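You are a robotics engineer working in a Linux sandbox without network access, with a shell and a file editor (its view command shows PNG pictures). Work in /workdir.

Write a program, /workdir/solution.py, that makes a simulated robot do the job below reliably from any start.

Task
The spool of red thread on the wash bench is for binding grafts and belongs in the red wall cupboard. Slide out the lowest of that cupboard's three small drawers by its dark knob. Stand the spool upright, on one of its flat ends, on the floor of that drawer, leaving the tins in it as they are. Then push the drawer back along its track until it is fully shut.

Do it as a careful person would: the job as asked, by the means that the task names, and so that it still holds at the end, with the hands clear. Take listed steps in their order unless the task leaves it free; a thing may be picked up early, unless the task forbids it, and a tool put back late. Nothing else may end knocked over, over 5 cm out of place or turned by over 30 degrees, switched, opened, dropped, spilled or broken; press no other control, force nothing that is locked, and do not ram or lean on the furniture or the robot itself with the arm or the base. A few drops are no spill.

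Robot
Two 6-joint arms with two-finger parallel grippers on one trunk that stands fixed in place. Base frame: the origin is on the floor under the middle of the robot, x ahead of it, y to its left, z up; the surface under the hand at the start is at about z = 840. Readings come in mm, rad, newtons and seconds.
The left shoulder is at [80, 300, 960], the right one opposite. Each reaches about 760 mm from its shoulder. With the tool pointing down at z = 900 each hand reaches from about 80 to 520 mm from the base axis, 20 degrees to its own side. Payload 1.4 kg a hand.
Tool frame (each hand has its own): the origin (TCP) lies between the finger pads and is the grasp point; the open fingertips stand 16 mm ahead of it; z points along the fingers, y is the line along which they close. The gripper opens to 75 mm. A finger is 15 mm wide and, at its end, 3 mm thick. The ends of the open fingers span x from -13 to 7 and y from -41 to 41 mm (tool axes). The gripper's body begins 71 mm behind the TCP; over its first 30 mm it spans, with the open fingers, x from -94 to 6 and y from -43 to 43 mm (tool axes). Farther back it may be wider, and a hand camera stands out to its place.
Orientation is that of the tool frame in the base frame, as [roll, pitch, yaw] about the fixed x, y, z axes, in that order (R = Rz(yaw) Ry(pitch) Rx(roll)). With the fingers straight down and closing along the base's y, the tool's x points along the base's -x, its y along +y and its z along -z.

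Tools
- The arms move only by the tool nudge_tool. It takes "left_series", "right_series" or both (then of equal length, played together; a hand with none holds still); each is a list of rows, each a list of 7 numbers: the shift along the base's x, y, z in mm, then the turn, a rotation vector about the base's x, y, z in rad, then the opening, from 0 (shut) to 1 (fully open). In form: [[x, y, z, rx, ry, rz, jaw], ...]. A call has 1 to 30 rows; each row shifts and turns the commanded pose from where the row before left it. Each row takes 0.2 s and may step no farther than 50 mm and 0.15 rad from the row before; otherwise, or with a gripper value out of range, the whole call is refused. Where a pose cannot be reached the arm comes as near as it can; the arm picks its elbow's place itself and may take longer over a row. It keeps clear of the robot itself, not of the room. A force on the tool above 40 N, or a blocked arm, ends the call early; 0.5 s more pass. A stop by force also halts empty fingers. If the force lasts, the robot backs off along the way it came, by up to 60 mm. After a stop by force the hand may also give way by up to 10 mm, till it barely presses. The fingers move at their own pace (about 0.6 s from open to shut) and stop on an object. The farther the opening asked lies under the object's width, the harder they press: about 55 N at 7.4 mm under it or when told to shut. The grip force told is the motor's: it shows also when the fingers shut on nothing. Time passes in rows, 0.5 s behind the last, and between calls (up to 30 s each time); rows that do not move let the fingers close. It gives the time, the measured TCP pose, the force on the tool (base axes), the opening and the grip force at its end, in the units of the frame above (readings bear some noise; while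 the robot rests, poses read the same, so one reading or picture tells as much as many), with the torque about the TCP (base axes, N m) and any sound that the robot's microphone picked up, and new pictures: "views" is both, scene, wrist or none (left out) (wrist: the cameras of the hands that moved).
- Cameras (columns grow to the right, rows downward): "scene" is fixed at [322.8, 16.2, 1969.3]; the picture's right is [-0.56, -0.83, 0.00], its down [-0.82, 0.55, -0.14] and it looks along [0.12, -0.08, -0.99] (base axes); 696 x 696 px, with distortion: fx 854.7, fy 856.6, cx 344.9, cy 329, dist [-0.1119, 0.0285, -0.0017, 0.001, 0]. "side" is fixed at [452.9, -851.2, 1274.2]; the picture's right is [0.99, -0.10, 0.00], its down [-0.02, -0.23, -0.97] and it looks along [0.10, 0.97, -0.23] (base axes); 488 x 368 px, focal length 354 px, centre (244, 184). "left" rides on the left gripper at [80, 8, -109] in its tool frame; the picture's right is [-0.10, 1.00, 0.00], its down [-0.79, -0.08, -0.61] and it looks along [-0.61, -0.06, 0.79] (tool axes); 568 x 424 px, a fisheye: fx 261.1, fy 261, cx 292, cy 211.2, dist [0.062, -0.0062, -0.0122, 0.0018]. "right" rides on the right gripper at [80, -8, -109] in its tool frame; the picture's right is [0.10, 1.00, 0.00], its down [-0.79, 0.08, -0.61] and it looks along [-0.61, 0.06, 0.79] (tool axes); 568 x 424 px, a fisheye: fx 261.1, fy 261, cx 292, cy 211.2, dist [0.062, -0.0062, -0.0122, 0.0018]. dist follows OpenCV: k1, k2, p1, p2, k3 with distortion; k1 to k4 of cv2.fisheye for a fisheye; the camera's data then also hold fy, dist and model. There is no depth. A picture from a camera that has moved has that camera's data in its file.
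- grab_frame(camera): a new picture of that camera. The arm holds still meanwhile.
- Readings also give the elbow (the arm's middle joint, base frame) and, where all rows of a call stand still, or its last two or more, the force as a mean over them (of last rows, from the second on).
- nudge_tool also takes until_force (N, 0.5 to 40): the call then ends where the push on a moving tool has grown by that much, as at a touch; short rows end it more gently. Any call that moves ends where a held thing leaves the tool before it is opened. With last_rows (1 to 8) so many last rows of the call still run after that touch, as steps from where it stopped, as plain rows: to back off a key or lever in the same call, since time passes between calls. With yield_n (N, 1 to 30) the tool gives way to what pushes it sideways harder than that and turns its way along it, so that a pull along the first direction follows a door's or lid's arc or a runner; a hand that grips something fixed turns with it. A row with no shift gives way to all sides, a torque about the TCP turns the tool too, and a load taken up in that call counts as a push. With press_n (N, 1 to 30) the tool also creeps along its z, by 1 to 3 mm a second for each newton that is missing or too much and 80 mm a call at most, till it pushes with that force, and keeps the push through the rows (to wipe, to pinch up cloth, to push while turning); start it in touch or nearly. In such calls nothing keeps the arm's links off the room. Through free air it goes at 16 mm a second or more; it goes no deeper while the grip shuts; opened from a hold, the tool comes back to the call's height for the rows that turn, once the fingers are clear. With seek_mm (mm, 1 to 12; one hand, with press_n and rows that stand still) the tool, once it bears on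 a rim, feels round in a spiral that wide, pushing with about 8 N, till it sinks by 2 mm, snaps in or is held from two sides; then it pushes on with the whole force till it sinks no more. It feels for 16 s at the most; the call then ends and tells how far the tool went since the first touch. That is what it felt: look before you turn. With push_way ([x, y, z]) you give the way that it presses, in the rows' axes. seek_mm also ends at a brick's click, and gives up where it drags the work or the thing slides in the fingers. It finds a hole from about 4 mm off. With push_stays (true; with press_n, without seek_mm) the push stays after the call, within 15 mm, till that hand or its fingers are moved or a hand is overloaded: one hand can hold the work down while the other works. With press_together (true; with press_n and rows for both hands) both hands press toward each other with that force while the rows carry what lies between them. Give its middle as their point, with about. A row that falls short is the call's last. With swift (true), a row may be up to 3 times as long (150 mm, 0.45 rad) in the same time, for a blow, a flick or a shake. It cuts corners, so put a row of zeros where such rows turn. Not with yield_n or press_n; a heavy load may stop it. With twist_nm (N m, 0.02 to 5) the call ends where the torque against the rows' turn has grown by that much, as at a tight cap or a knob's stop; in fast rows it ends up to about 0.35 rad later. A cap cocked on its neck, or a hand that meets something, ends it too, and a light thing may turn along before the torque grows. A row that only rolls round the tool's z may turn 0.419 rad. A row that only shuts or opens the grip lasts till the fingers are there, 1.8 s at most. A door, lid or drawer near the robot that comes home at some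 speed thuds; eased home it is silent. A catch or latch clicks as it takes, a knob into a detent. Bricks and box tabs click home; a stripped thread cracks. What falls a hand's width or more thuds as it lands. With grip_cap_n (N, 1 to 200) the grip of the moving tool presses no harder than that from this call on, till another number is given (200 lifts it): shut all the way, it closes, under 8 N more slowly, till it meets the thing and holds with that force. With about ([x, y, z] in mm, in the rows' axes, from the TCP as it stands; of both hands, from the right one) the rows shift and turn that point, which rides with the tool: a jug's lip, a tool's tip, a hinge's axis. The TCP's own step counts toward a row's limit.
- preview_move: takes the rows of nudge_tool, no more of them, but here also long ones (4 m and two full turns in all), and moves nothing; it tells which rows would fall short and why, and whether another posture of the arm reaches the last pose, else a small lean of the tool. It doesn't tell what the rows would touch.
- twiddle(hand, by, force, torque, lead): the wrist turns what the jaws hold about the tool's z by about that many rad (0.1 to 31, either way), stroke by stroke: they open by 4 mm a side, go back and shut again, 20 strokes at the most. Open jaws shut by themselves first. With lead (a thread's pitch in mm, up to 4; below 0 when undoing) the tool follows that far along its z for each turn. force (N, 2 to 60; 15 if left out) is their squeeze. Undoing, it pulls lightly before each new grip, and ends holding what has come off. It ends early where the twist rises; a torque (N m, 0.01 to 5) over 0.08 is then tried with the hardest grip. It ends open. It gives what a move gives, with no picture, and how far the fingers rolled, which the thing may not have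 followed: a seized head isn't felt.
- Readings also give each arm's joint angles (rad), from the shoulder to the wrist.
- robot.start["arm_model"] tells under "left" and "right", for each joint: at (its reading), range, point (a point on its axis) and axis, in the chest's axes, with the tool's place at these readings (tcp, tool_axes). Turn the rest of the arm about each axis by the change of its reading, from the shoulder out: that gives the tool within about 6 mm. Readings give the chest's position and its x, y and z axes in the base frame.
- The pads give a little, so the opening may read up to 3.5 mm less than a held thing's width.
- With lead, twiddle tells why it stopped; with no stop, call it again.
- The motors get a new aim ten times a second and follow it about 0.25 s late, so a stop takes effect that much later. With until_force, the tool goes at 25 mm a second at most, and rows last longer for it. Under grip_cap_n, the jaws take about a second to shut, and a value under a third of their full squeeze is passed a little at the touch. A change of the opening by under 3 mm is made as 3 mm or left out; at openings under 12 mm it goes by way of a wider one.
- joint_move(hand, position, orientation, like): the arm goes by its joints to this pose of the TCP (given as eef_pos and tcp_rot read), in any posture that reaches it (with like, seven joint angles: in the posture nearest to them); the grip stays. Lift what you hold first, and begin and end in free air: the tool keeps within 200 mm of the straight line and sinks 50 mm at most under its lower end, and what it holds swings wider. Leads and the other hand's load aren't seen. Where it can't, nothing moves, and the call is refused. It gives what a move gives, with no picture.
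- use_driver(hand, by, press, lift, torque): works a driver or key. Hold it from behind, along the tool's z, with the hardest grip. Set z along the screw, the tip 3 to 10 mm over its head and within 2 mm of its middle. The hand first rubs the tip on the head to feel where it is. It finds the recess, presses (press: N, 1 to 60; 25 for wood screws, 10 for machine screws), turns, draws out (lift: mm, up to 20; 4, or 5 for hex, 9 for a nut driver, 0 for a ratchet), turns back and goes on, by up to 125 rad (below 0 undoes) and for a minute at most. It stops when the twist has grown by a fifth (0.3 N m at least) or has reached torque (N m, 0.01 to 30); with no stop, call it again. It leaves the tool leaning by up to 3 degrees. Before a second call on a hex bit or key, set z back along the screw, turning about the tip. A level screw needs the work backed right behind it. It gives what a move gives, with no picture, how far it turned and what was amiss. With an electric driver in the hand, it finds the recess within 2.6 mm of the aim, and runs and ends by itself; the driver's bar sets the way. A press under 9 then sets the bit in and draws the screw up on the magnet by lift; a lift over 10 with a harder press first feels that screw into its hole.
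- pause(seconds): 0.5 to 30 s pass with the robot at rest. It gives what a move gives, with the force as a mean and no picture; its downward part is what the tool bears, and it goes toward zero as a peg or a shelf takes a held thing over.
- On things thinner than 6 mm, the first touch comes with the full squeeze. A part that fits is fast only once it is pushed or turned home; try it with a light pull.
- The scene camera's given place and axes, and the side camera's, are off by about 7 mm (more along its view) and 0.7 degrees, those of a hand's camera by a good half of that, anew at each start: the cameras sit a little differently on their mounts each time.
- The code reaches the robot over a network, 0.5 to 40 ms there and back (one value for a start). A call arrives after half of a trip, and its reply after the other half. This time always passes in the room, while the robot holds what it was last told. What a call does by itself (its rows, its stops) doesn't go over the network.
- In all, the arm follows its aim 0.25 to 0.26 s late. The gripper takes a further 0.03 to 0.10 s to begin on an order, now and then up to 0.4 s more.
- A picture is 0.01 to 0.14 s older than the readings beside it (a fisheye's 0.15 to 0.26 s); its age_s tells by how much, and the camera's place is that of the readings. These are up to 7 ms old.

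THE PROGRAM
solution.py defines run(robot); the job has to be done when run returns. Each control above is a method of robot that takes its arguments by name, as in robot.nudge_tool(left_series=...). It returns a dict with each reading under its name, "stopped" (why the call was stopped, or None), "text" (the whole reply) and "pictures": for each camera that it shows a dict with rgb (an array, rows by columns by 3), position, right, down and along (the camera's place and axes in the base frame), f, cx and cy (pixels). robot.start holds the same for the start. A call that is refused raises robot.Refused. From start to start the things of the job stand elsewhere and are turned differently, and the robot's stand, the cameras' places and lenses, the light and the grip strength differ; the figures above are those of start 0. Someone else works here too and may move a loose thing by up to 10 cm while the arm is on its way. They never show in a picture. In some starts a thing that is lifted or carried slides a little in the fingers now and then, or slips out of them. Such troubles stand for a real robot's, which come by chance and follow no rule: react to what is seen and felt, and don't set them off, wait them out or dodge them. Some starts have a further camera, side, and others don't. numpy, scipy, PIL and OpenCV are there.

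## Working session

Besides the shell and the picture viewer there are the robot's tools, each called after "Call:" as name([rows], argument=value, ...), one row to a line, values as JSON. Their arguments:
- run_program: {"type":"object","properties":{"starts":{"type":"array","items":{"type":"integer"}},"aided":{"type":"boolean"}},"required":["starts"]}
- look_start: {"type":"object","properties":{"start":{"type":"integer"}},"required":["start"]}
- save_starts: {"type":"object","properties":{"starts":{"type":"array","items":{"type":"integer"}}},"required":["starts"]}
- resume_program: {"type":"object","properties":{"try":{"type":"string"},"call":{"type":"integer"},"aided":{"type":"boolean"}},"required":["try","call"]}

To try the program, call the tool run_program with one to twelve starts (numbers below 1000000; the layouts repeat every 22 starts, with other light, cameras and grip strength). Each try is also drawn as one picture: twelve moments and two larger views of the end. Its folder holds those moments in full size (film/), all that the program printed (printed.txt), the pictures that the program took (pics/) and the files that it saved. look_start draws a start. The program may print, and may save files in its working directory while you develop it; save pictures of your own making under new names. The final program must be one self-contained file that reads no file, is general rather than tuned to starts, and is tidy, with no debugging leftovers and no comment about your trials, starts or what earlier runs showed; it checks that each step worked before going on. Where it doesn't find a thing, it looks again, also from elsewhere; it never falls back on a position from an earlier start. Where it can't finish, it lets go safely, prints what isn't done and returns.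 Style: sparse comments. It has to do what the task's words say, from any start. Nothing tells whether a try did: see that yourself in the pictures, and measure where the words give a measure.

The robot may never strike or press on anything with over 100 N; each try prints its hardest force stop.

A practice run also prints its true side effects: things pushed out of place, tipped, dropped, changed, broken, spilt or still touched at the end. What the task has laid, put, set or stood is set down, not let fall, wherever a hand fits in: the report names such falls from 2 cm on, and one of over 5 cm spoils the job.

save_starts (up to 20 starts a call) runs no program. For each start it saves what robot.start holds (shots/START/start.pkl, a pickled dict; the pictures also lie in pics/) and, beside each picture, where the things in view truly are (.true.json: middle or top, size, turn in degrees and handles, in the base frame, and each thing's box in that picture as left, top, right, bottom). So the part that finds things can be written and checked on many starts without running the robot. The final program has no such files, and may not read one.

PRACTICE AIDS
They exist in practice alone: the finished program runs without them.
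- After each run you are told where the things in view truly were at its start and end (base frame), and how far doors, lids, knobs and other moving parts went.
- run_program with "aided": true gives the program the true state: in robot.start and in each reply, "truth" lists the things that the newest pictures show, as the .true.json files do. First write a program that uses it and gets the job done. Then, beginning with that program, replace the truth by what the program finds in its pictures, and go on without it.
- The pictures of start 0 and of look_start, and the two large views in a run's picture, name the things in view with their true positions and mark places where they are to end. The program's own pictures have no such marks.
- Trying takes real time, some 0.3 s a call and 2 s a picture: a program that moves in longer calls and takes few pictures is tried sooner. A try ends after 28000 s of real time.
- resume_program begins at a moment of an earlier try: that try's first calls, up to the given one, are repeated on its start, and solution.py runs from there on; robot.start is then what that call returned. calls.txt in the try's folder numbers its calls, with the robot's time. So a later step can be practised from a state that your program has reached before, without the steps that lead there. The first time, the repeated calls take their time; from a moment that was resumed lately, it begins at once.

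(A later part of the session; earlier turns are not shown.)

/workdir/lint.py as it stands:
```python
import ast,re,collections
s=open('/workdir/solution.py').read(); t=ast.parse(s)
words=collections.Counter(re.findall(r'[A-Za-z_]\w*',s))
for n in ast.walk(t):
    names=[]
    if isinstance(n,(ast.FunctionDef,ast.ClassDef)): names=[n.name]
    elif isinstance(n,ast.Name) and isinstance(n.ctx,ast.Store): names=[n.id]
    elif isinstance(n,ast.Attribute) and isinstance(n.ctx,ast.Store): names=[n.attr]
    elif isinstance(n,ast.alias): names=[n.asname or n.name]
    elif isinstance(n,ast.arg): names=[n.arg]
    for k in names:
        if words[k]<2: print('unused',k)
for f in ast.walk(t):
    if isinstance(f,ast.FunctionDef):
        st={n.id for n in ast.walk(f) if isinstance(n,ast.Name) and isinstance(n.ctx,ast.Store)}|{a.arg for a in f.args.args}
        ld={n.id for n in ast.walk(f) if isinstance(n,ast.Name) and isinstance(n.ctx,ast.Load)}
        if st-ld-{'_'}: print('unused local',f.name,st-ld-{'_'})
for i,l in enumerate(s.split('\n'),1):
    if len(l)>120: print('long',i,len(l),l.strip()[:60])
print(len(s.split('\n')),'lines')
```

View /workdir/tmp/sheet.png

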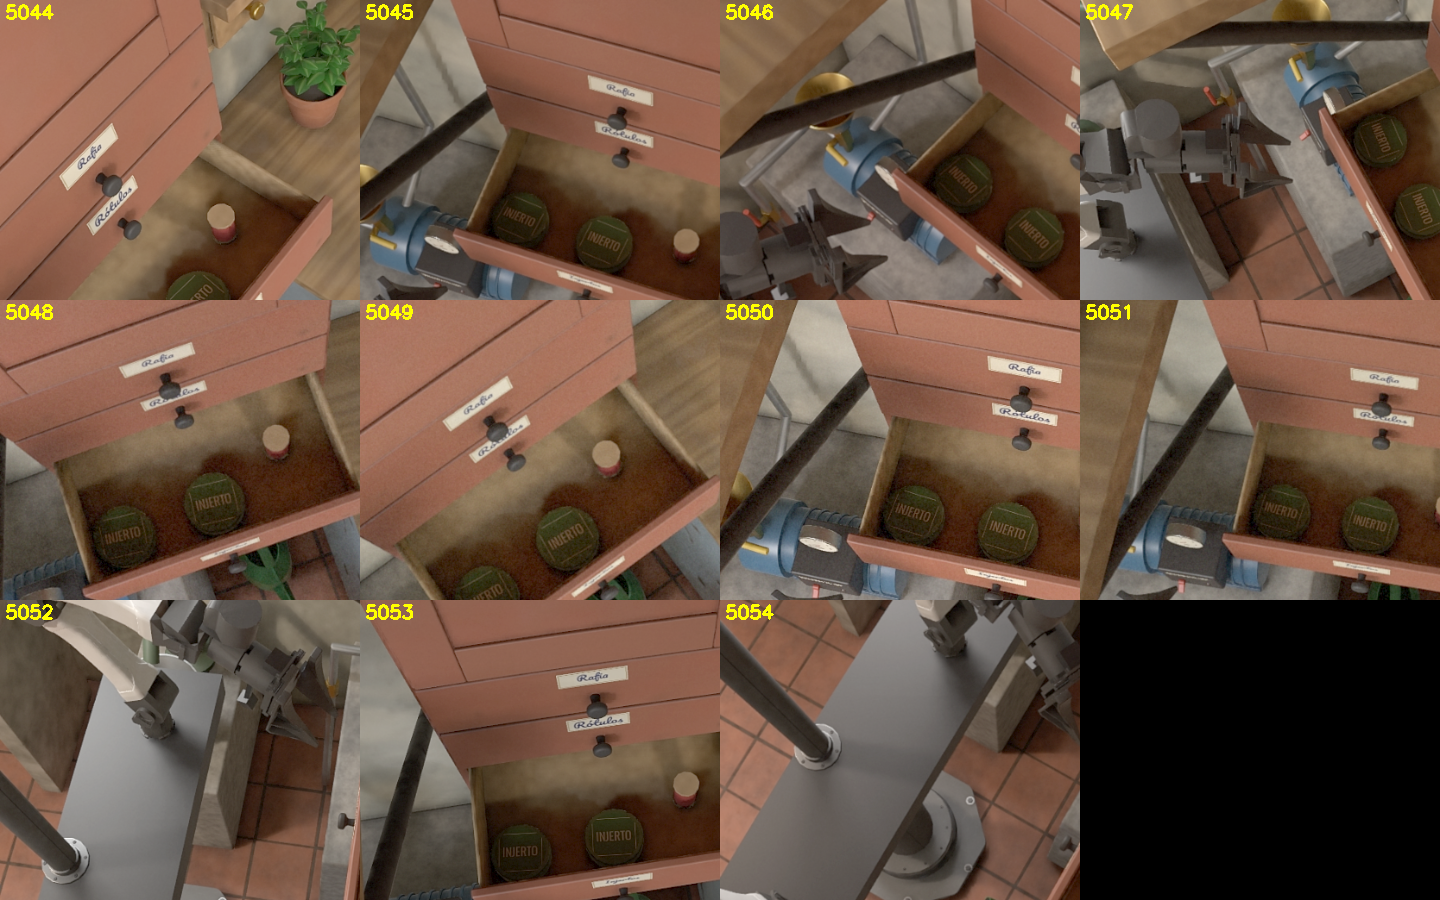

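Call:
run_program(starts=[5055,5056,5057,5058,5059,5060,5061,5062,5063,5064,5065])

```text
start 5055: the program ran to its end; ended at 185 s after 121 calls; force stops 0; side effects: none; picture: runs/048_start5055/film.png
truly, at the start (base frame, mm): grafting drawer middle [742.0, 20.0, 1158.0], slid to 0.0 (shut 0.0, open 158.0); thread spool middle [750.0, -241.0, 862.0], turned -160.0 degrees; grafting drawer top [780.0, 20.0, 1139.0], turned -90.0 degrees; soap tablet middle [583.0, -305.0, 849.0], turned -78.0 degrees; soap tablet middle [583.0, -250.0, 849.0], turned -90.0 degrees; well pump switch middle [526.0, 375.0, 752.0], turned to -30.0 degrees (shut -30.0, open 30.0); priming cock middle [565.0, 482.0, 830.0], turned to -0.0 degrees (shut 0.0, open 90.0); soap tablet middle [653.0, -305.0, 849.0], turned -54.0 degrees; soap tablet middle [653.0, -250.0, 849.0], turned -66.0 degrees; peg drawer middle [573.0, -406.0, 702.0], slid to 0.0 (shut 0.0, open 360.0); dish cloth middle [490.0, -566.0, 841.0], its own corners [[358.0, -494.0, 841.0], [359.0, -498.0, 843.0], [619.0, -498.0, 843.0], [620.0, -497.0, 841.0]], 53% lying open; pot of basil middle [760.0, -471.0, 965.0], turned -90.0 degrees; hand pump lever middle [220.0, 686.0, 993.0], turned to -0.0 degrees (shut 0.0, open 35.0)
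truly, at the end (base frame, mm): grafting drawer middle [742.0, 20.0, 1158.0], slid to 0.0 (shut 0.0, open 158.0); thread spool middle [773.0, -74.0, 1161.0], turned -180.0 degrees; soap tablet middle [583.0, -305.0, 849.0], turned -78.0 degrees; soap tablet middle [583.0, -250.0, 849.0], turned -90.0 degrees; dish cloth middle [490.0, -566.0, 841.0], its own corners [[358.0, -494.0, 841.0], [359.0, -498.0, 843.0], [619.0, -498.0, 843.0], [620.0, -497.0, 841.0]], 53% lying open; soap tablet middle [653.0, -305.0, 849.0], turned -54.0 degrees; soap tablet middle [653.0, -250.0, 849.0], turned -66.0 degrees; peg drawer middle [573.0, -406.0, 702.0], slid to 0.0 (shut 0.0, open 360.0); well pump switch middle [526.0, 375.0, 752.0], turned to -30.0 degrees (shut -30.0, open 30.0); plant tag drawer middle [742.0, 20.0, 1247.0], slid to 0.0 (shut 0.0, open 158.0); priming cock middle [565.0, 482.0, 830.0], turned to -0.0 degrees (shut 0.0, open 90.0); pot of basil middle [760.0, -471.0, 965.0], turned -90.0 degrees
truly, parts that move: grafting drawer slides from 0 (shut) to 158 (open) mm: 0 at the start, 0 to 158.4 on the way, 0 at the end; well pump switch turns from -30 (shut) to 30 (open) degrees: -30 at the start, -30 to -30 on the way, -30 at the end; priming cock turns from 0 (shut) to 90 (open) degrees: -0 at the start, -0 to -0 on the way, -0 at the end; peg drawer slides from 0 (shut) to 360 (open) mm: 0 at the start, 0 to 0 on the way, 0 at the end; hand pump lever turns from 0 (shut) to 35 (open) degrees: -0 at the start, -0 to -0 on the way, -0 at the end; plant tag drawer slides from 0 (shut) to 158 (open) mm: 0 at the start, 0 to 0 on the way, 0 at the end; raffia drawer slides from 0 (shut) to 158 (open) mm: 0 at the start, 0 to 0 on the way, 0 at the end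; button drawer slides from 0 (shut) to 115 (open) mm: 0 at the start, 0 to 0 on the way, 0 at the end
Done: the spool stands in the drawer, and that is shut.

start 5056: the program ran to its end; ended at 178 s after 114 calls; force stops 0; side effects: none; picture: runs/048_start5056/film.png
truly, at the start (base frame, mm): grafting drawer middle [742.0, -30.0, 1158.0], slid to 0.0 (shut 0.0, open 158.0); thread spool middle [657.0, -292.0, 862.0], turned 124.0 degrees; soap tablet middle [440.0, -334.0, 849.0], turned -90.0 degrees; soap tablet middle [440.0, -389.0, 849.0], turned -78.0 degrees; soap tablet middle [510.0, -334.0, 849.0], turned -66.0 degrees; well pump switch middle [526.0, 325.0, 752.0], turned to -30.0 degrees (shut -30.0, open 30.0); peg drawer middle [573.0, -456.0, 702.0], slid to 0.0 (shut 0.0, open 360.0); dish cloth middle [490.0, -616.0, 841.0], its own corners [[358.0, -544.0, 841.0], [359.0, -548.0, 843.0], [619.0, -548.0, 843.0], [620.0, -547.0, 841.0]], 53% lying open; hand pump lever middle [220.0, 636.0, 993.0], turned to -0.0 degrees (shut 0.0, open 35.0); pot of basil middle [760.0, -521.0, 965.0], turned -90.0 degrees; suction valve middle [385.0, 600.0, 580.0], turned to 90.0 degrees (shut 0.0, open 90.0)
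truly, at the end (base frame, mm): grafting drawer middle [742.0, -30.0, 1158.0], slid to -0.0 (shut 0.0, open 158.0); thread spool middle [770.0, -123.0, 1161.0], turned 142.0 degrees; soap tablet middle [440.0, -334.0, 849.0], turned -90.0 degrees; soap tablet middle [440.0, -389.0, 849.0], turned -78.0 degrees; soap tablet middle [510.0, -334.0, 849.0], turned -66.0 degrees; soap tablet middle [510.0, -389.0, 849.0], turned -54.0 degrees; dish cloth middle [490.0, -616.0, 841.0], its own corners [[358.0, -544.0, 841.0], [359.0, -548.0, 843.0], [619.0, -548.0, 843.0], [620.0, -547.0, 841.0]], 53% lying open; well pump switch middle [526.0, 325.0, 752.0], turned to -30.0 degrees (shut -30.0, open 30.0); priming cock middle [565.0, 432.0, 830.0], turned to -0.0 degrees (shut 0.0, open 90.0); peg drawer middle [573.0, -456.0, 702.0], slid to 0.0 (shut 0.0, open 360.0); pot of basil middle [760.0, -521.0, 965.0], turned -90.0 degrees; plant tag drawer middle [742.0, -30.0, 1247.0], slid to 0.0 (shut 0.0, open 158.0)
truly, parts that move: grafting drawer slides from 0 (shut) to 158 (open) mm: 0 at the start, 0 to 158.4 on the way, -0 at the end; well pump switch turns from -30 (shut) to 30 (open) degrees: -30 at the start, -30 to -30 on the way, -30 at the end; peg drawer slides from 0 (shut) to 360 (open) mm: 0 at the start, 0 to 0 on the way, 0 at the end; hand pump lever turns from 0 (shut) to 35 (open) degrees: -0 at the start, -0 to -0 on the way, -0 at the end; suction valve turns from 0 (shut) to 90 (open) degrees: 90 at the start, 90 to 90 on the way, 90 at the end; plant tag drawer slides from 0 (shut) to 158 (open) mm: 0 at the start, 0 to 0 on the way, 0 at the end; raffia drawer slides from 0 (shut) to 158 (open) mm: 0 at the start, 0 to 0 on the way, 0 at the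 end; button drawer slides from 0 (shut) to 115 (open) mm: 0 at the start, 0 to 0 on the way, 0 at the end
Done: the spool stands in the drawer, and that is shut.

start 5057: the program ran to its end; ended at 184 s after 120 calls; force stops 0; side effects: none; picture: runs/048_start5057/film.png
truly, at the start (base frame, mm): grafting drawer middle [742.0, 20.0, 1158.0], slid to 0.0 (shut 0.0, open 158.0); thread spool middle [760.0, -250.0, 862.0], turned -118.0 degrees; well pump switch middle [526.0, 375.0, 752.0], turned to -30.0 degrees (shut -30.0, open 30.0); soap tablet middle [606.0, -305.0, 849.0], turned -78.0 degrees; soap tablet middle [606.0, -250.0, 849.0], turned -90.0 degrees; priming cock middle [565.0, 482.0, 830.0], turned to -0.0 degrees (shut 0.0, open 90.0); peg drawer middle [573.0, -406.0, 702.0], slid to 0.0 (shut 0.0, open 360.0); soap tablet middle [676.0, -305.0, 849.0], turned -54.0 degrees; dish cloth middle [490.0, -566.0, 841.0], its own corners [[358.0, -494.0, 841.0], [359.0, -498.0, 843.0], [619.0, -498.0, 843.0], [620.0, -497.0, 841.0]], 53% lying open; soap tablet middle [676.0, -250.0, 849.0], turned -66.0 degrees; pot of basil middle [760.0, -471.0, 965.0], turned -90.0 degrees; hand pump lever middle [220.0, 686.0, 993.0], turned to -0.0 degrees (shut 0.0, open 35.0)
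truly, at the end (base frame, mm): grafting drawer middle [742.0, 20.0, 1158.0], slid to -0.0 (shut 0.0, open 158.0); thread spool middle [774.0, -87.0, 1161.0], turned -112.0 degrees; soap tablet middle [606.0, -305.0, 849.0], turned -78.0 degrees; soap tablet middle [606.0, -250.0, 849.0], turned -90.0 degrees; dish cloth middle [490.0, -566.0, 841.0], its own corners [[358.0, -494.0, 841.0], [359.0, -498.0, 843.0], [619.0, -498.0, 843.0], [620.0, -497.0, 841.0]], 53% lying open; soap tablet middle [676.0, -305.0, 849.0], turned -54.0 degrees; soap tablet middle [676.0, -250.0, 849.0], turned -66.0 degrees; peg drawer middle [573.0, -406.0, 702.0], slid to 0.0 (shut 0.0, open 360.0); well pump switch middle [526.0, 375.0, 752.0], turned to -30.0 degrees (shut -30.0, open 30.0); plant tag drawer middle [742.0, 20.0, 1247.0], slid to 0.0 (shut 0.0, open 158.0); priming cock middle [565.0, 482.0, 830.0], turned to -0.0 degrees (shut 0.0, open 90.0); pot of basil middle [760.0, -471.0, 965.0], turned -90.0 degrees
truly, parts that move: grafting drawer slides from 0 (shut) to 158 (open) mm: 0 at the start, 0 to 158.4 on the way, -0 at the end; well pump switch turns from -30 (shut) to 30 (open) degrees: -30 at the start, -30 to -30 on the way, -30 at the end; priming cock turns from 0 (shut) to 90 (open) degrees: -0 at the start, -0 to -0 on the way, -0 at the end; peg drawer slides from 0 (shut) to 360 (open) mm: 0 at the start, 0 to 0 on the way, 0 at the end; hand pump lever turns from 0 (shut) to 35 (open) degrees: -0 at the start, -0 to -0 on the way, -0 at the end; plant tag drawer slides from 0 (shut) to 158 (open) mm: 0 at the start, 0 to 0 on the way, 0 at the end; raffia drawer slides from 0 (shut) to 158 (open) mm: 0 at the start, 0 to 0 on the way, 0 at the end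; button drawer slides from 0 (shut) to 115 (open) mm: 0 at the start, 0 to 0 on the way, 0 at the end
Done: the spool stands in the drawer, and that is shut.

start 5058: the program ran to its end; ended at 171 s after 108 calls; force stops 0; side effects: none; picture: runs/048_start5058/film.png
truly, at the start (base frame, mm): grafting drawer middle [692.0, 20.0, 1158.0], slid to 0.0 (shut 0.0, open 158.0); thread spool middle [713.0, -324.0, 862.0], turned 89.0 degrees; soap tablet middle [390.0, -353.0, 849.0], turned -90.0 degrees; soap tablet middle [460.0, -353.0, 849.0], turned -66.0 degrees; soap tablet middle [390.0, -408.0, 849.0], turned -78.0 degrees; soap tablet middle [460.0, -408.0, 849.0], turned -54.0 degrees; well pump switch middle [476.0, 375.0, 752.0], turned to -30.0 degrees (shut -30.0, open 30.0); priming cock middle [515.0, 482.0, 830.0], turned to -0.0 degrees (shut 0.0, open 90.0); peg drawer middle [523.0, -406.0, 702.0], slid to 0.0 (shut 0.0, open 360.0); dish cloth middle [440.0, -566.0, 841.0], its own corners [[308.0, -494.0, 841.0], [309.0, -498.0, 843.0], [569.0, -498.0, 843.0], [570.0, -497.0, 841.0]], 53% lying open; pot of basil middle [710.0, -471.0, 965.0], turned -90.0 degrees
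truly, at the end (base frame, mm): grafting drawer middle [692.0, 20.0, 1158.0], slid to 0.0 (shut 0.0, open 158.0); thread spool middle [714.0, -75.0, 1161.0], turned 128.0 degrees; soap tablet middle [390.0, -353.0, 849.0], turned -90.0 degrees; soap tablet middle [460.0, -353.0, 849.0], turned -66.0 degrees; soap tablet middle [390.0, -408.0, 849.0], turned -78.0 degrees; soap tablet middle [460.0, -408.0, 849.0], turned -54.0 degrees; dish cloth middle [440.0, -566.0, 841.0], its own corners [[308.0, -494.0, 841.0], [309.0, -498.0, 843.0], [569.0, -498.0, 843.0], [570.0, -497.0, 841.0]], 53% lying open; peg drawer middle [523.0, -406.0, 702.0], slid to 0.0 (shut 0.0, open 360.0); pot of basil middle [710.0, -471.0, 965.0], turned -90.0 degrees; plant tag drawer middle [692.0, 20.0, 1247.0], slid to 0.0 (shut 0.0, open 158.0); well pump switch middle [476.0, 375.0, 752.0], turned to -30.0 degrees (shut -30.0, open 30.0); button drawer middle [736.0, -283.0, 1276.0], slid to 0.0 (shut 0.0, open 115.0); elastic drawer middle [736.0, -398.0, 1276.0], slid to 0.0 (shut 0.0, open 115.0); raffia drawer middle [692.0, 20.0, 1335.0], slid to 0.0 (shut 0.0, open 158.0)
truly, parts that move: grafting drawer slides from 0 (shut) to 158 (open) mm: 0 at the start, 0 to 158.4 on the way, 0 at the end; well pump switch turns from -30 (shut) to 30 (open) degrees: -30 at the start, -30 to -30 on the way, -30 at the end; priming cock turns from 0 (shut) to 90 (open) degrees: -0 at the start, -0 to -0 on the way, -0 at the end; peg drawer slides from 0 (shut) to 360 (open) mm: 0 at the start, 0 to 0 on the way, 0 at the end; plant tag drawer slides from 0 (shut) to 158 (open) mm: 0 at the start, 0 to 0 on the way, 0 at the end; raffia drawer slides from 0 (shut) to 158 (open) mm: 0 at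 the start, 0 to 0 on the way, 0 at the end; button drawer slides from 0 (shut) to 115 (open) mm: 0 at the start, 0 to 0 on the way, 0 at the end; elastic drawer slides from 0 (shut) to 115 (open) mm: 0 at the start, 0 to 0 on the way, 0 at the end
Done: the spool stands in the drawer, and that is shut.

start 5059: the program ran to its end; ended at 168 s after 107 calls; force stops 0; side effects: none; picture: runs/048_start5059/film.png
truly, at the start (base frame, mm): grafting drawer middle [692.0, -30.0, 1158.0], slid to 0.0 (shut 0.0, open 158.0); thread spool middle [578.0, -300.0, 862.0], turned -176.0 degrees; soap tablet middle [445.0, -300.0, 849.0], turned -90.0 degrees; soap tablet middle [445.0, -355.0, 849.0], turned -78.0 degrees; soap tablet middle [515.0, -300.0, 849.0], turned -66.0 degrees; soap tablet middle [515.0, -355.0, 849.0], turned -54.0 degrees; well pump switch middle [476.0, 325.0, 752.0], turned to -30.0 degrees (shut -30.0, open 30.0); peg drawer middle [523.0, -456.0, 702.0], slid to 0.0 (shut 0.0, open 360.0); dish cloth middle [440.0, -616.0, 841.0], its own corners [[308.0, -544.0, 841.0], [309.0, -548.0, 843.0], [569.0, -548.0, 843.0], [570.0, -547.0, 841.0]], 53% lying open; pot of basil middle [710.0, -521.0, 965.0], turned -90.0 degrees; suction valve middle [335.0, 600.0, 580.0], turned to 90.0 degrees (shut 0.0, open 90.0)
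truly, at the end (base frame, mm): grafting drawer middle [692.0, -30.0, 1158.0], slid to 0.0 (shut 0.0, open 158.0); thread spool middle [726.0, -124.0, 1161.0], turned -178.0 degrees; soap tablet middle [445.0, -355.0, 849.0], turned -78.0 degrees; soap tablet middle [445.0, -300.0, 849.0], turned -90.0 degrees; soap tablet middle [515.0, -355.0, 849.0], turned -54.0 degrees; soap tablet middle [515.0, -300.0, 849.0], turned -66.0 degrees; dish cloth middle [440.0, -616.0, 841.0], its own corners [[308.0, -544.0, 841.0], [309.0, -548.0, 843.0], [569.0, -548.0, 843.0], [570.0, -547.0, 841.0]], 53% lying open; peg drawer middle [523.0, -456.0, 702.0], slid to 0.0 (shut 0.0, open 360.0); pot of basil middle [710.0, -521.0, 965.0], turned -90.0 degrees; well pump switch middle [476.0, 325.0, 752.0], turned to -30.0 degrees (shut -30.0, open 30.0); plant tag drawer middle [692.0, -30.0, 1247.0], slid to 0.0 (shut 0.0, open 158.0); button drawer middle [736.0, -333.0, 1276.0], slid to 0.0 (shut 0.0, open 115.0); elastic drawer middle [736.0, -448.0, 1276.0], slid to 0.0 (shut 0.0, open 115.0); raffia drawer middle [692.0, -30.0, 1335.0], slid to 0.0 (shut 0.0, open 158.0)
truly, parts that move: grafting drawer slides from 0 (shut) to 158 (open) mm: 0 at the start, 0 to 158.4 on the way, 0 at the end; well pump switch turns from -30 (shut) to 30 (open) degrees: -30 at the start, -30 to -30 on the way, -30 at the end; peg drawer slides from 0 (shut) to 360 (open) mm: 0 at the start, 0 to 0 on the way, 0 at the end; suction valve turns from 0 (shut) to 90 (open) degrees: 90 at the start, 90 to 90 on the way, 90 at the end; plant tag drawer slides from 0 (shut) to 158 (open) mm: 0 at the start, 0 to 0 on the way, 0 at the end; button drawer slides from 0 (shut) to 115 (open) mm: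 0 at the start, 0 to 0 on the way, 0 at the end; elastic drawer slides from 0 (shut) to 115 (open) mm: 0 at the start, 0 to 0 on the way, 0 at the end; raffia drawer slides from 0 (shut) to 158 (open) mm: 0 at the start, 0 to 0 on the way, 0 at the end
Done: the spool stands in the drawer, and that is shut.

start 5060: the program ran to its end; ended at 169 s after 108 calls; force stops 0; side effects: none; picture: runs/048_start5060/film.png
truly, at the start (base frame, mm): grafting drawer middle [692.0, -30.0, 1158.0], slid to 0.0 (shut 0.0, open 158.0); thread spool middle [549.0, -297.0, 862.0], turned 16.0 degrees; soap tablet middle [393.0, -300.0, 849.0], turned -66.0 degrees; soap tablet middle [393.0, -355.0, 849.0], turned -54.0 degrees; soap tablet middle [323.0, -300.0, 849.0], turned -90.0 degrees; soap tablet middle [323.0, -355.0, 849.0], turned -78.0 degrees; well pump switch middle [476.0, 325.0, 752.0], turned to -30.0 degrees (shut -30.0, open 30.0); priming cock middle [515.0, 432.0, 830.0], turned to -0.0 degrees (shut 0.0, open 90.0); peg drawer middle [523.0, -456.0, 702.0], slid to 0.0 (shut 0.0, open 360.0); dish cloth middle [440.0, -616.0, 841.0], its own corners [[308.0, -544.0, 841.0], [309.0, -548.0, 843.0], [569.0, -548.0, 843.0], [570.0, -547.0, 841.0]], 53% lying open; pot of basil middle [710.0, -521.0, 965.0], turned -90.0 degrees; hand pump lever middle [170.0, 636.0, 993.0], turned to -0.0 degrees (shut 0.0, open 35.0); suction valve middle [335.0, 600.0, 580.0], turned to 90.0 degrees (shut 0.0, open 90.0)
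truly, at the end (base frame, mm): grafting drawer middle [692.0, -30.0, 1158.0], slid to -0.0 (shut 0.0, open 158.0); thread spool middle [711.0, -126.0, 1161.0], turned 10.0 degrees; soap tablet middle [393.0, -355.0, 849.0], turned -54.0 degrees; soap tablet middle [393.0, -300.0, 849.0], turned -66.0 degrees; soap tablet middle [323.0, -355.0, 849.0], turned -78.0 degrees; soap tablet middle [323.0, -300.0, 849.0], turned -90.0 degrees; dish cloth middle [440.0, -616.0, 841.0], its own corners [[308.0, -544.0, 841.0], [309.0, -548.0, 843.0], [569.0, -548.0, 843.0], [570.0, -547.0, 841.0]], 53% lying open; priming cock middle [515.0, 432.0, 830.0], turned to -0.0 degrees (shut 0.0, open 90.0); well pump switch middle [476.0, 325.0, 752.0], turned to -30.0 degrees (shut -30.0, open 30.0); peg drawer middle [523.0, -456.0, 702.0], slid to 0.0 (shut 0.0, open 360.0); pot of basil middle [710.0, -521.0, 965.0], turned -90.0 degrees; plant tag drawer middle [692.0, -30.0, 1247.0], slid to 0.0 (shut 0.0, open 158.0); button drawer middle [736.0, -333.0, 1276.0], slid to 0.0 (shut 0.0, open 115.0); elastic drawer middle [736.0, -448.0, 1276.0], slid to 0.0 (shut 0.0, open 115.0); raffia drawer middle [692.0, -30.0, 1335.0], slid to 0.0 (shut 0.0, open 158.0)
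truly, parts that move: grafting drawer slides from 0 (shut) to 158 (open) mm: 0 at the start, 0 to 158.4 on the way, -0 at the end; well pump switch turns from -30 (shut) to 30 (open) degrees: -30 at the start, -30 to -30 on the way, -30 at the end; priming cock turns from 0 (shut) to 90 (open) degrees: -0 at the start, -0 to -0 on the way, -0 at the end; peg drawer slides from 0 (shut) to 360 (open) mm: 0 at the start, 0 to 0 on the way, 0 at the end; hand pump lever turns from 0 (shut) to 35 (open) degrees: -0 at the start, -0 to -0 on the way, -0 at the end; suction valve turns from 0 (shut) to 90 (open) degrees: 90 at the start, 90 to 90 on the way, 90 at the end; plant tag drawer slides from 0 (shut) to 158 (open) mm: 0 at the start, 0 to 0 on the way, 0 at the end; button drawer slides from 0 (shut) to 115 (open) mm: 0 at the start, 0 to 0 on the way, 0 at the end
Done: the spool stands in the drawer, and that is shut.

start 5061: the program ran to its end; ended at 182 s after 120 calls; force stops 0; side effects: none; picture: runs/048_start5061/film.png
truly, at the start (base frame, mm): grafting drawer middle [692.0, 20.0, 1158.0], slid to 0.0 (shut 0.0, open 158.0); thread spool middle [658.0, -311.0, 862.0], turned -152.0 degrees; soap tablet middle [390.0, -317.0, 849.0], turned -90.0 degrees; soap tablet middle [460.0, -317.0, 849.0], turned -66.0 degrees; soap tablet middle [390.0, -372.0, 849.0], turned -78.0 degrees; soap tablet middle [460.0, -372.0, 849.0], turned -54.0 degrees; well pump switch middle [476.0, 375.0, 752.0], turned to -30.0 degrees (shut -30.0, open 30.0); priming cock middle [515.0, 482.0, 830.0], turned to -0.0 degrees (shut 0.0, open 90.0); peg drawer middle [523.0, -406.0, 702.0], slid to 0.0 (shut 0.0, open 360.0); dish cloth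 middle [440.0, -566.0, 841.0], its own corners [[308.0, -494.0, 841.0], [309.0, -498.0, 843.0], [569.0, -498.0, 843.0], [570.0, -497.0, 841.0]], 53% lying open; pot of basil middle [710.0, -471.0, 965.0], turned -90.0 degrees
truly, at the end (base frame, mm): grafting drawer middle [692.0, 20.0, 1158.0], slid to -0.0 (shut 0.0, open 158.0); thread spool middle [719.0, -75.0, 1161.0], turned -144.0 degrees; soap tablet middle [390.0, -317.0, 849.0], turned -90.0 degrees; soap tablet middle [390.0, -372.0, 849.0], turned -78.0 degrees; soap tablet middle [460.0, -317.0, 849.0], turned -66.0 degrees; soap tablet middle [460.0, -372.0, 849.0], turned -54.0 degrees; dish cloth middle [440.0, -566.0, 841.0], its own corners [[308.0, -494.0, 841.0], [309.0, -498.0, 843.0], [569.0, -498.0, 843.0], [570.0, -497.0, 841.0]], 53% lying open; peg drawer middle [523.0, -406.0, 702.0], slid to 0.0 (shut 0.0, open 360.0); pot of basil middle [710.0, -471.0, 965.0], turned -90.0 degrees; plant tag drawer middle [692.0, 20.0, 1247.0], slid to 0.0 (shut 0.0, open 158.0); well pump switch middle [476.0, 375.0, 752.0], turned to -30.0 degrees (shut -30.0, open 30.0); priming cock middle [515.0, 482.0, 830.0], turned to -0.0 degrees (shut 0.0, open 90.0); button drawer middle [736.0, -283.0, 1276.0], slid to 0.0 (shut 0.0, open 115.0); elastic drawer middle [736.0, -398.0, 1276.0], slid to 0.0 (shut 0.0, open 115.0); raffia drawer middle [692.0, 20.0, 1335.0], slid to 0.0 (shut 0.0, open 158.0)
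truly, parts that move: grafting drawer slides from 0 (shut) to 158 (open) mm: 0 at the start, 0 to 158.4 on the way, -0 at the end; well pump switch turns from -30 (shut) to 30 (open) degrees: -30 at the start, -30 to -30 on the way, -30 at the end; priming cock turns from 0 (shut) to 90 (open) degrees: -0 at the start, -0 to -0 on the way, -0 at the end; peg drawer slides from 0 (shut) to 360 (open) mm: 0 at the start, 0 to 0 on the way, 0 at the end; plant tag drawer slides from 0 (shut) to 158 (open) mm: 0 at the start, 0 to 0 on the way, 0 at the end; raffia drawer slides from 0 (shut) to 158 (open) mm: 0 at the start, 0 to 0 on the way, 0 at the end; button drawer slides from 0 (shut) to 115 (open) mm: 0 at the start, 0 to 0 on the way, 0 at the end; elastic drawer slides from 0 (shut) to 115 (open) mm: 0 at the start, 0 to 0 on the way, 0 at the end
Done: the spool stands in the drawer, and that is shut.

start 5062: the program ran to its end; ended at 182 s after 116 calls; force stops 0; side effects: none; picture: runs/048_start5062/film.png
truly, at the start (base frame, mm): grafting drawer middle [692.0, 20.0, 1158.0], slid to 0.0 (shut 0.0, open 158.0); thread spool middle [645.0, -303.0, 862.0], turned -150.0 degrees; soap tablet middle [435.0, -305.0, 849.0], turned -78.0 degrees; soap tablet middle [435.0, -250.0, 849.0], turned -90.0 degrees; soap tablet middle [505.0, -305.0, 849.0], turned -54.0 degrees; soap tablet middle [505.0, -250.0, 849.0], turned -66.0 degrees; well pump switch middle [476.0, 375.0, 752.0], turned to -30.0 degrees (shut -30.0, open 30.0); priming cock middle [515.0, 482.0, 830.0], turned to -0.0 degrees (shut 0.0, open 90.0); peg drawer middle [523.0, -406.0, 702.0], slid to 0.0 (shut 0.0, open 360.0); dish cloth middle [440.0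, -566.0, 841.0], its own corners [[308.0, -494.0, 841.0], [309.0, -498.0, 843.0], [569.0, -498.0, 843.0], [570.0, -497.0, 841.0]], 53% lying open; pot of basil middle [710.0, -471.0, 965.0], turned -90.0 degrees
truly, at the end (base frame, mm): grafting drawer middle [692.0, 20.0, 1158.0], slid to -0.0 (shut 0.0, open 158.0); thread spool middle [719.0, -75.0, 1161.0], turned -121.0 degrees; soap tablet middle [435.0, -305.0, 849.0], turned -78.0 degrees; soap tablet middle [435.0, -250.0, 849.0], turned -90.0 degrees; soap tablet middle [505.0, -305.0, 849.0], turned -54.0 degrees; soap tablet middle [505.0, -250.0, 849.0], turned -66.0 degrees; dish cloth middle [440.0, -566.0, 841.0], its own corners [[308.0, -494.0, 841.0], [309.0, -498.0, 843.0], [569.0, -498.0, 843.0], [570.0, -497.0, 841.0]], 53% lying open; peg drawer middle [523.0, -406.0, 702.0], slid to 0.0 (shut 0.0, open 360.0); pot of basil middle [710.0, -471.0, 965.0], turned -90.0 degrees; plant tag drawer middle [692.0, 20.0, 1247.0], slid to 0.0 (shut 0.0, open 158.0); button drawer middle [736.0, -283.0, 1276.0], slid to 0.0 (shut 0.0, open 115.0); elastic drawer middle [736.0, -398.0, 1276.0], slid to 0.0 (shut 0.0, open 115.0); raffia drawer middle [692.0, 20.0, 1335.0], slid to 0.0 (shut 0.0, open 158.0); thimble drawer middle [736.0, -513.0, 1276.0], slid to 0.0 (shut 0.0, open 115.0)
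truly, parts that move: grafting drawer slides from 0 (shut) to 158 (open) mm: 0 at the start, 0 to 158.4 on the way, -0 at the end; well pump switch turns from -30 (shut) to 30 (open) degrees: -30 at the start, -30 to -30 on the way, -30 at the end; priming cock turns from 0 (shut) to 90 (open) degrees: -0 at the start, -0 to -0 on the way, -0 at the end; peg drawer slides from 0 (shut) to 360 (open) mm: 0 at the start, 0 to 0 on the way, 0 at the end; plant tag drawer slides from 0 (shut) to 158 (open) mm: 0 at the start, 0 to 0 on the way, 0 at the end; raffia drawer slides from 0 (shut) to 158 (open) mm: 0 at the start, 0 to 0 on the way, 0 at the end; button drawer slides from 0 (shut) to 115 (open) mm: 0 at the start, 0 to 0 on the way, 0 at the end; elastic drawer slides from 0 (shut) to 115 (open) mm: 0 at the start, 0 to 0 on the way, 0 at the end
Done: the spool stands in the drawer, and that is shut.

start 5063: the program ran to its end; ended at 163 s after 107 calls; force stops 0; side effects: none; picture: runs/048_start5063/film.png
truly, at the start (base frame, mm): grafting drawer middle [692.0, 20.0, 1158.0], slid to 0.0 (shut 0.0, open 158.0); thread spool middle [590.0, -206.0, 862.0], turned -168.0 degrees; soap tablet middle [390.0, -274.0, 849.0], turned -78.0 degrees; soap tablet middle [460.0, -274.0, 849.0], turned -54.0 degrees; soap tablet middle [390.0, -219.0, 849.0], turned -90.0 degrees; soap tablet middle [460.0, -219.0, 849.0], turned -66.0 degrees; well pump switch middle [476.0, 375.0, 752.0], turned to -30.0 degrees (shut -30.0, open 30.0); priming cock middle [515.0, 482.0, 830.0], turned to -0.0 degrees (shut 0.0, open 90.0); peg drawer middle [523.0, -406.0, 702.0], slid to 0.0 (shut 0.0, open 360.0); dish cloth middle [440.0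, -566.0, 841.0], its own corners [[308.0, -494.0, 841.0], [309.0, -498.0, 843.0], [569.0, -498.0, 843.0], [570.0, -497.0, 841.0]], 53% lying open; pot of basil middle [710.0, -471.0, 965.0], turned -90.0 degrees
truly, at the end (base frame, mm): grafting drawer middle [692.0, 20.0, 1158.0], slid to -0.0 (shut 0.0, open 158.0); thread spool middle [721.0, -75.0, 1161.0], turned -179.0 degrees; soap tablet middle [390.0, -274.0, 849.0], turned -78.0 degrees; soap tablet middle [460.0, -274.0, 849.0], turned -54.0 degrees; soap tablet middle [390.0, -219.0, 849.0], turned -90.0 degrees; soap tablet middle [460.0, -219.0, 849.0], turned -66.0 degrees; dish cloth middle [440.0, -566.0, 841.0], its own corners [[308.0, -494.0, 841.0], [309.0, -498.0, 843.0], [569.0, -498.0, 843.0], [570.0, -497.0, 841.0]], 53% lying open; pot of basil middle [710.0, -471.0, 965.0], turned -90.0 degrees; plant tag drawer middle [692.0, 20.0, 1247.0], slid to 0.0 (shut 0.0, open 158.0); well pump switch middle [476.0, 375.0, 752.0], turned to -30.0 degrees (shut -30.0, open 30.0); priming cock middle [515.0, 482.0, 830.0], turned to -0.0 degrees (shut 0.0, open 90.0); button drawer middle [736.0, -283.0, 1276.0], slid to 0.0 (shut 0.0, open 115.0); elastic drawer middle [736.0, -398.0, 1276.0], slid to 0.0 (shut 0.0, open 115.0); raffia drawer middle [692.0, 20.0, 1335.0], slid to 0.0 (shut 0.0, open 158.0)
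truly, parts that move: grafting drawer slides from 0 (shut) to 158 (open) mm: 0 at the start, 0 to 158.4 on the way, -0 at the end; well pump switch turns from -30 (shut) to 30 (open) degrees: -30 at the start, -30 to -30 on the way, -30 at the end; priming cock turns from 0 (shut) to 90 (open) degrees: -0 at the start, -0 to -0 on the way, -0 at the end; peg drawer slides from 0 (shut) to 360 (open) mm: 0 at the start, 0 to 0 on the way, 0 at the end; plant tag drawer slides from 0 (shut) to 158 (open) mm: 0 at the start, 0 to 0 on the way, 0 at the end; raffia drawer slides from 0 (shut) to 158 (open) mm: 0 at the start, 0 to 0 on the way, 0 at the end; button drawer slides from 0 (shut) to 115 (open) mm: 0 at the start, 0 to 0 on the way, 0 at the end; elastic drawer slides from 0 (shut) to 115 (open) mm: 0 at the start, 0 to 0 on the way, 0 at the end
Done: the spool stands in the drawer, and that is shut.

start 5064: the program ran to its end; ended at 175 s after 113 calls; force stops 0; side effects: none; picture: runs/048_start5064/film.png
truly, at the start (base frame, mm): grafting drawer middle [692.0, 20.0, 1158.0], slid to 0.0 (shut 0.0, open 158.0); thread spool middle [679.0, -305.0, 862.0], turned -140.0 degrees; soap tablet middle [420.0, -305.0, 849.0], turned -78.0 degrees; soap tablet middle [420.0, -250.0, 849.0], turned -90.0 degrees; soap tablet middle [490.0, -305.0, 849.0], turned -54.0 degrees; soap tablet middle [490.0, -250.0, 849.0], turned -66.0 degrees; well pump switch middle [476.0, 375.0, 752.0], turned to -30.0 degrees (shut -30.0, open 30.0); priming cock middle [515.0, 482.0, 830.0], turned to -0.0 degrees (shut 0.0, open 90.0); peg drawer middle [523.0, -406.0, 702.0], slid to 0.0 (shut 0.0, open 360.0); dish cloth middle [440.0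, -566.0, 841.0], its own corners [[308.0, -494.0, 841.0], [309.0, -498.0, 843.0], [569.0, -498.0, 843.0], [570.0, -497.0, 841.0]], 53% lying open; pot of basil middle [710.0, -471.0, 965.0], turned -90.0 degrees
truly, at the end (base frame, mm): grafting drawer middle [692.0, 20.0, 1158.0], slid to -0.0 (shut 0.0, open 158.0); thread spool middle [720.0, -74.0, 1161.0], turned -145.0 degrees; soap tablet middle [420.0, -305.0, 849.0], turned -78.0 degrees; soap tablet middle [420.0, -250.0, 849.0], turned -90.0 degrees; soap tablet middle [490.0, -305.0, 849.0], turned -54.0 degrees; soap tablet middle [490.0, -250.0, 849.0], turned -66.0 degrees; dish cloth middle [440.0, -566.0, 841.0], its own corners [[308.0, -494.0, 841.0], [309.0, -498.0, 843.0], [569.0, -498.0, 843.0], [570.0, -497.0, 841.0]], 53% lying open; pot of basil middle [710.0, -471.0, 965.0], turned -90.0 degrees; plant tag drawer middle [692.0, 20.0, 1247.0], slid to 0.0 (shut 0.0, open 158.0); well pump switch middle [476.0, 375.0, 752.0], turned to -30.0 degrees (shut -30.0, open 30.0); priming cock middle [515.0, 482.0, 830.0], turned to -0.0 degrees (shut 0.0, open 90.0); button drawer middle [736.0, -283.0, 1276.0], slid to 0.0 (shut 0.0, open 115.0); elastic drawer middle [736.0, -398.0, 1276.0], slid to 0.0 (shut 0.0, open 115.0); raffia drawer middle [692.0, 20.0, 1335.0], slid to 0.0 (shut 0.0, open 158.0); thimble drawer middle [736.0, -513.0, 1276.0], slid to 0.0 (shut 0.0, open 115.0)
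truly, parts that move: grafting drawer slides from 0 (shut) to 158 (open) mm: 0 at the start, 0 to 158.4 on the way, -0 at the end; well pump switch turns from -30 (shut) to 30 (open) degrees: -30 at the start, -30 to -30 on the way, -30 at the end; priming cock turns from 0 (shut) to 90 (open) degrees: -0 at the start, -0 to -0 on the way, -0 at the end; peg drawer slides from 0 (shut) to 360 (open) mm: 0 at the start, 0 to 0 on the way, 0 at the end; plant tag drawer slides from 0 (shut) to 158 (open) mm: 0 at the start, 0 to 0 on the way, 0 at the end; raffia drawer slides from 0 (shut) to 158 (open) mm: 0 at the start, 0 to 0 on the way, 0 at the end; button drawer slides from 0 (shut) to 115 (open) mm: 0 at the start, 0 to 0 on the way, 0 at the end; elastic drawer slides from 0 (shut) to 115 (open) mm: 0 at the start, 0 to 0 on the way, 0 at the end
Done: the spool stands in the drawer, and that is shut.

start 5065: the program ran to its end; ended at 164 s after 104 calls; force stops 0; side effects: none; picture: runs/048_start5065/film.png
truly, at the start (base frame, mm): grafting drawer middle [692.0, 20.0, 1158.0], slid to 0.0 (shut 0.0, open 158.0); thread spool middle [536.0, -266.0, 862.0], turned 137.0 degrees; soap tablet middle [424.0, -305.0, 849.0], turned -54.0 degrees; soap tablet middle [354.0, -305.0, 849.0], turned -78.0 degrees; soap tablet middle [424.0, -250.0, 849.0], turned -66.0 degrees; soap tablet middle [354.0, -250.0, 849.0], turned -90.0 degrees; well pump switch middle [476.0, 375.0, 752.0], turned to -30.0 degrees (shut -30.0, open 30.0); priming cock middle [515.0, 482.0, 830.0], turned to -0.0 degrees (shut 0.0, open 90.0); peg drawer middle [523.0, -406.0, 702.0], slid to 0.0 (shut 0.0, open 360.0); dish cloth middle [440.0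, -566.0, 841.0], its own corners [[308.0, -494.0, 841.0], [309.0, -498.0, 843.0], [569.0, -498.0, 843.0], [570.0, -497.0, 841.0]], 53% lying open; pot of basil middle [710.0, -471.0, 965.0], turned -90.0 degrees
truly, at the end (base frame, mm): grafting drawer middle [692.0, 20.0, 1158.0], slid to -0.0 (shut 0.0, open 158.0); thread spool middle [719.0, -75.0, 1161.0], turned 138.0 degrees; soap tablet middle [424.0, -305.0, 849.0], turned -54.0 degrees; soap tablet middle [354.0, -305.0, 849.0], turned -78.0 degrees; soap tablet middle [424.0, -250.0, 849.0], turned -66.0 degrees; soap tablet middle [354.0, -250.0, 849.0], turned -90.0 degrees; dish cloth middle [440.0, -566.0, 841.0], its own corners [[308.0, -494.0, 841.0], [309.0, -498.0, 843.0], [569.0, -498.0, 843.0], [570.0, -497.0, 841.0]], 53% lying open; peg drawer middle [523.0, -406.0, 702.0], slid to 0.0 (shut 0.0, open 360.0); pot of basil middle [710.0, -471.0, 965.0], turned -90.0 degrees; plant tag drawer middle [692.0, 20.0, 1247.0], slid to 0.0 (shut 0.0, open 158.0); well pump switch middle [476.0, 375.0, 752.0], turned to -30.0 degrees (shut -30.0, open 30.0); button drawer middle [736.0, -283.0, 1276.0], slid to 0.0 (shut 0.0, open 115.0); elastic drawer middle [736.0, -398.0, 1276.0], slid to 0.0 (shut 0.0, open 115.0); raffia drawer middle [692.0, 20.0, 1335.0], slid to 0.0 (shut 0.0, open 158.0)
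truly, parts that move: grafting drawer slides from 0 (shut) to 158 (open) mm: 0 at the start, 0 to 158.4 on the way, -0 at the end; well pump switch turns from -30 (shut) to 30 (open) degrees: -30 at the start, -30 to -30 on the way, -30 at the end; priming cock turns from 0 (shut) to 90 (open) degrees: -0 at the start, -0 to -0 on the way, -0 at the end; peg drawer slides from 0 (shut) to 360 (open) mm: 0 at the start, 0 to 0 on the way, 0 at the end; plant tag drawer slides from 0 (shut) to 158 (open) mm: 0 at the start, 0 to 0 on the way, 0 at the end; raffia drawer slides from 0 (shut) to 158 (open) mm: 0 at the start, 0 to 0 on the way, 0 at the end; button drawer slides from 0 (shut) to 115 (open) mm: 0 at the start, 0 to 0 on the way, 0 at the end; elastic drawer slides from 0 (shut) to 115 (open) mm: 0 at the start, 0 to 0 on the way, 0 at the end
Done: the spool stands in the drawer, and that is shut.
```

```bash
cd /workdir; md5sum solution.py runs/048_start5065/solution.py; python3 lint.py; grep -nE "open\(|pickle|truth|imwrite|print\(" solution.py; grep -n "#" solution.py | cut -c1-150; cat runs/04[78]_*/printed.txt | sort | uniq -c
```

```text
4fd302849aaadd8f9c2e80330b764bb0  solution.py
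4fd302849aaadd8f9c2e80330b764bb0  runs/048_start5065/solution.py
1080 lines
1079:    print("Not done: " + "; ".join(undone) if undone else "Done: the spool stands in the drawer, and that is shut.")
22:# The cupboard's frame: origin at the tip of the lowest knob when shut, x into the cupboard, z up.
37:FULL_SPAN = 516.3  # shoulder to wrist, with the elbow straight
38:START_HEIGHT = 44.5  # of the hands over the bench
39:# In a good grip the spool's axis crosses the fingers' lower edge at CROSSING (tool axes), BITE under its top.
415:KNOB_AXES = aim(0, 96 * DEG)  # pointing a little upward adds to the reach
675:            # Eases off only in part, so that the drawer stays against its stop until the fingers are open.
692:            self.face_knob(6, 110)  # from here all three fronts are in view
     22 Done: the spool stands in the drawer, and that is shut.
```

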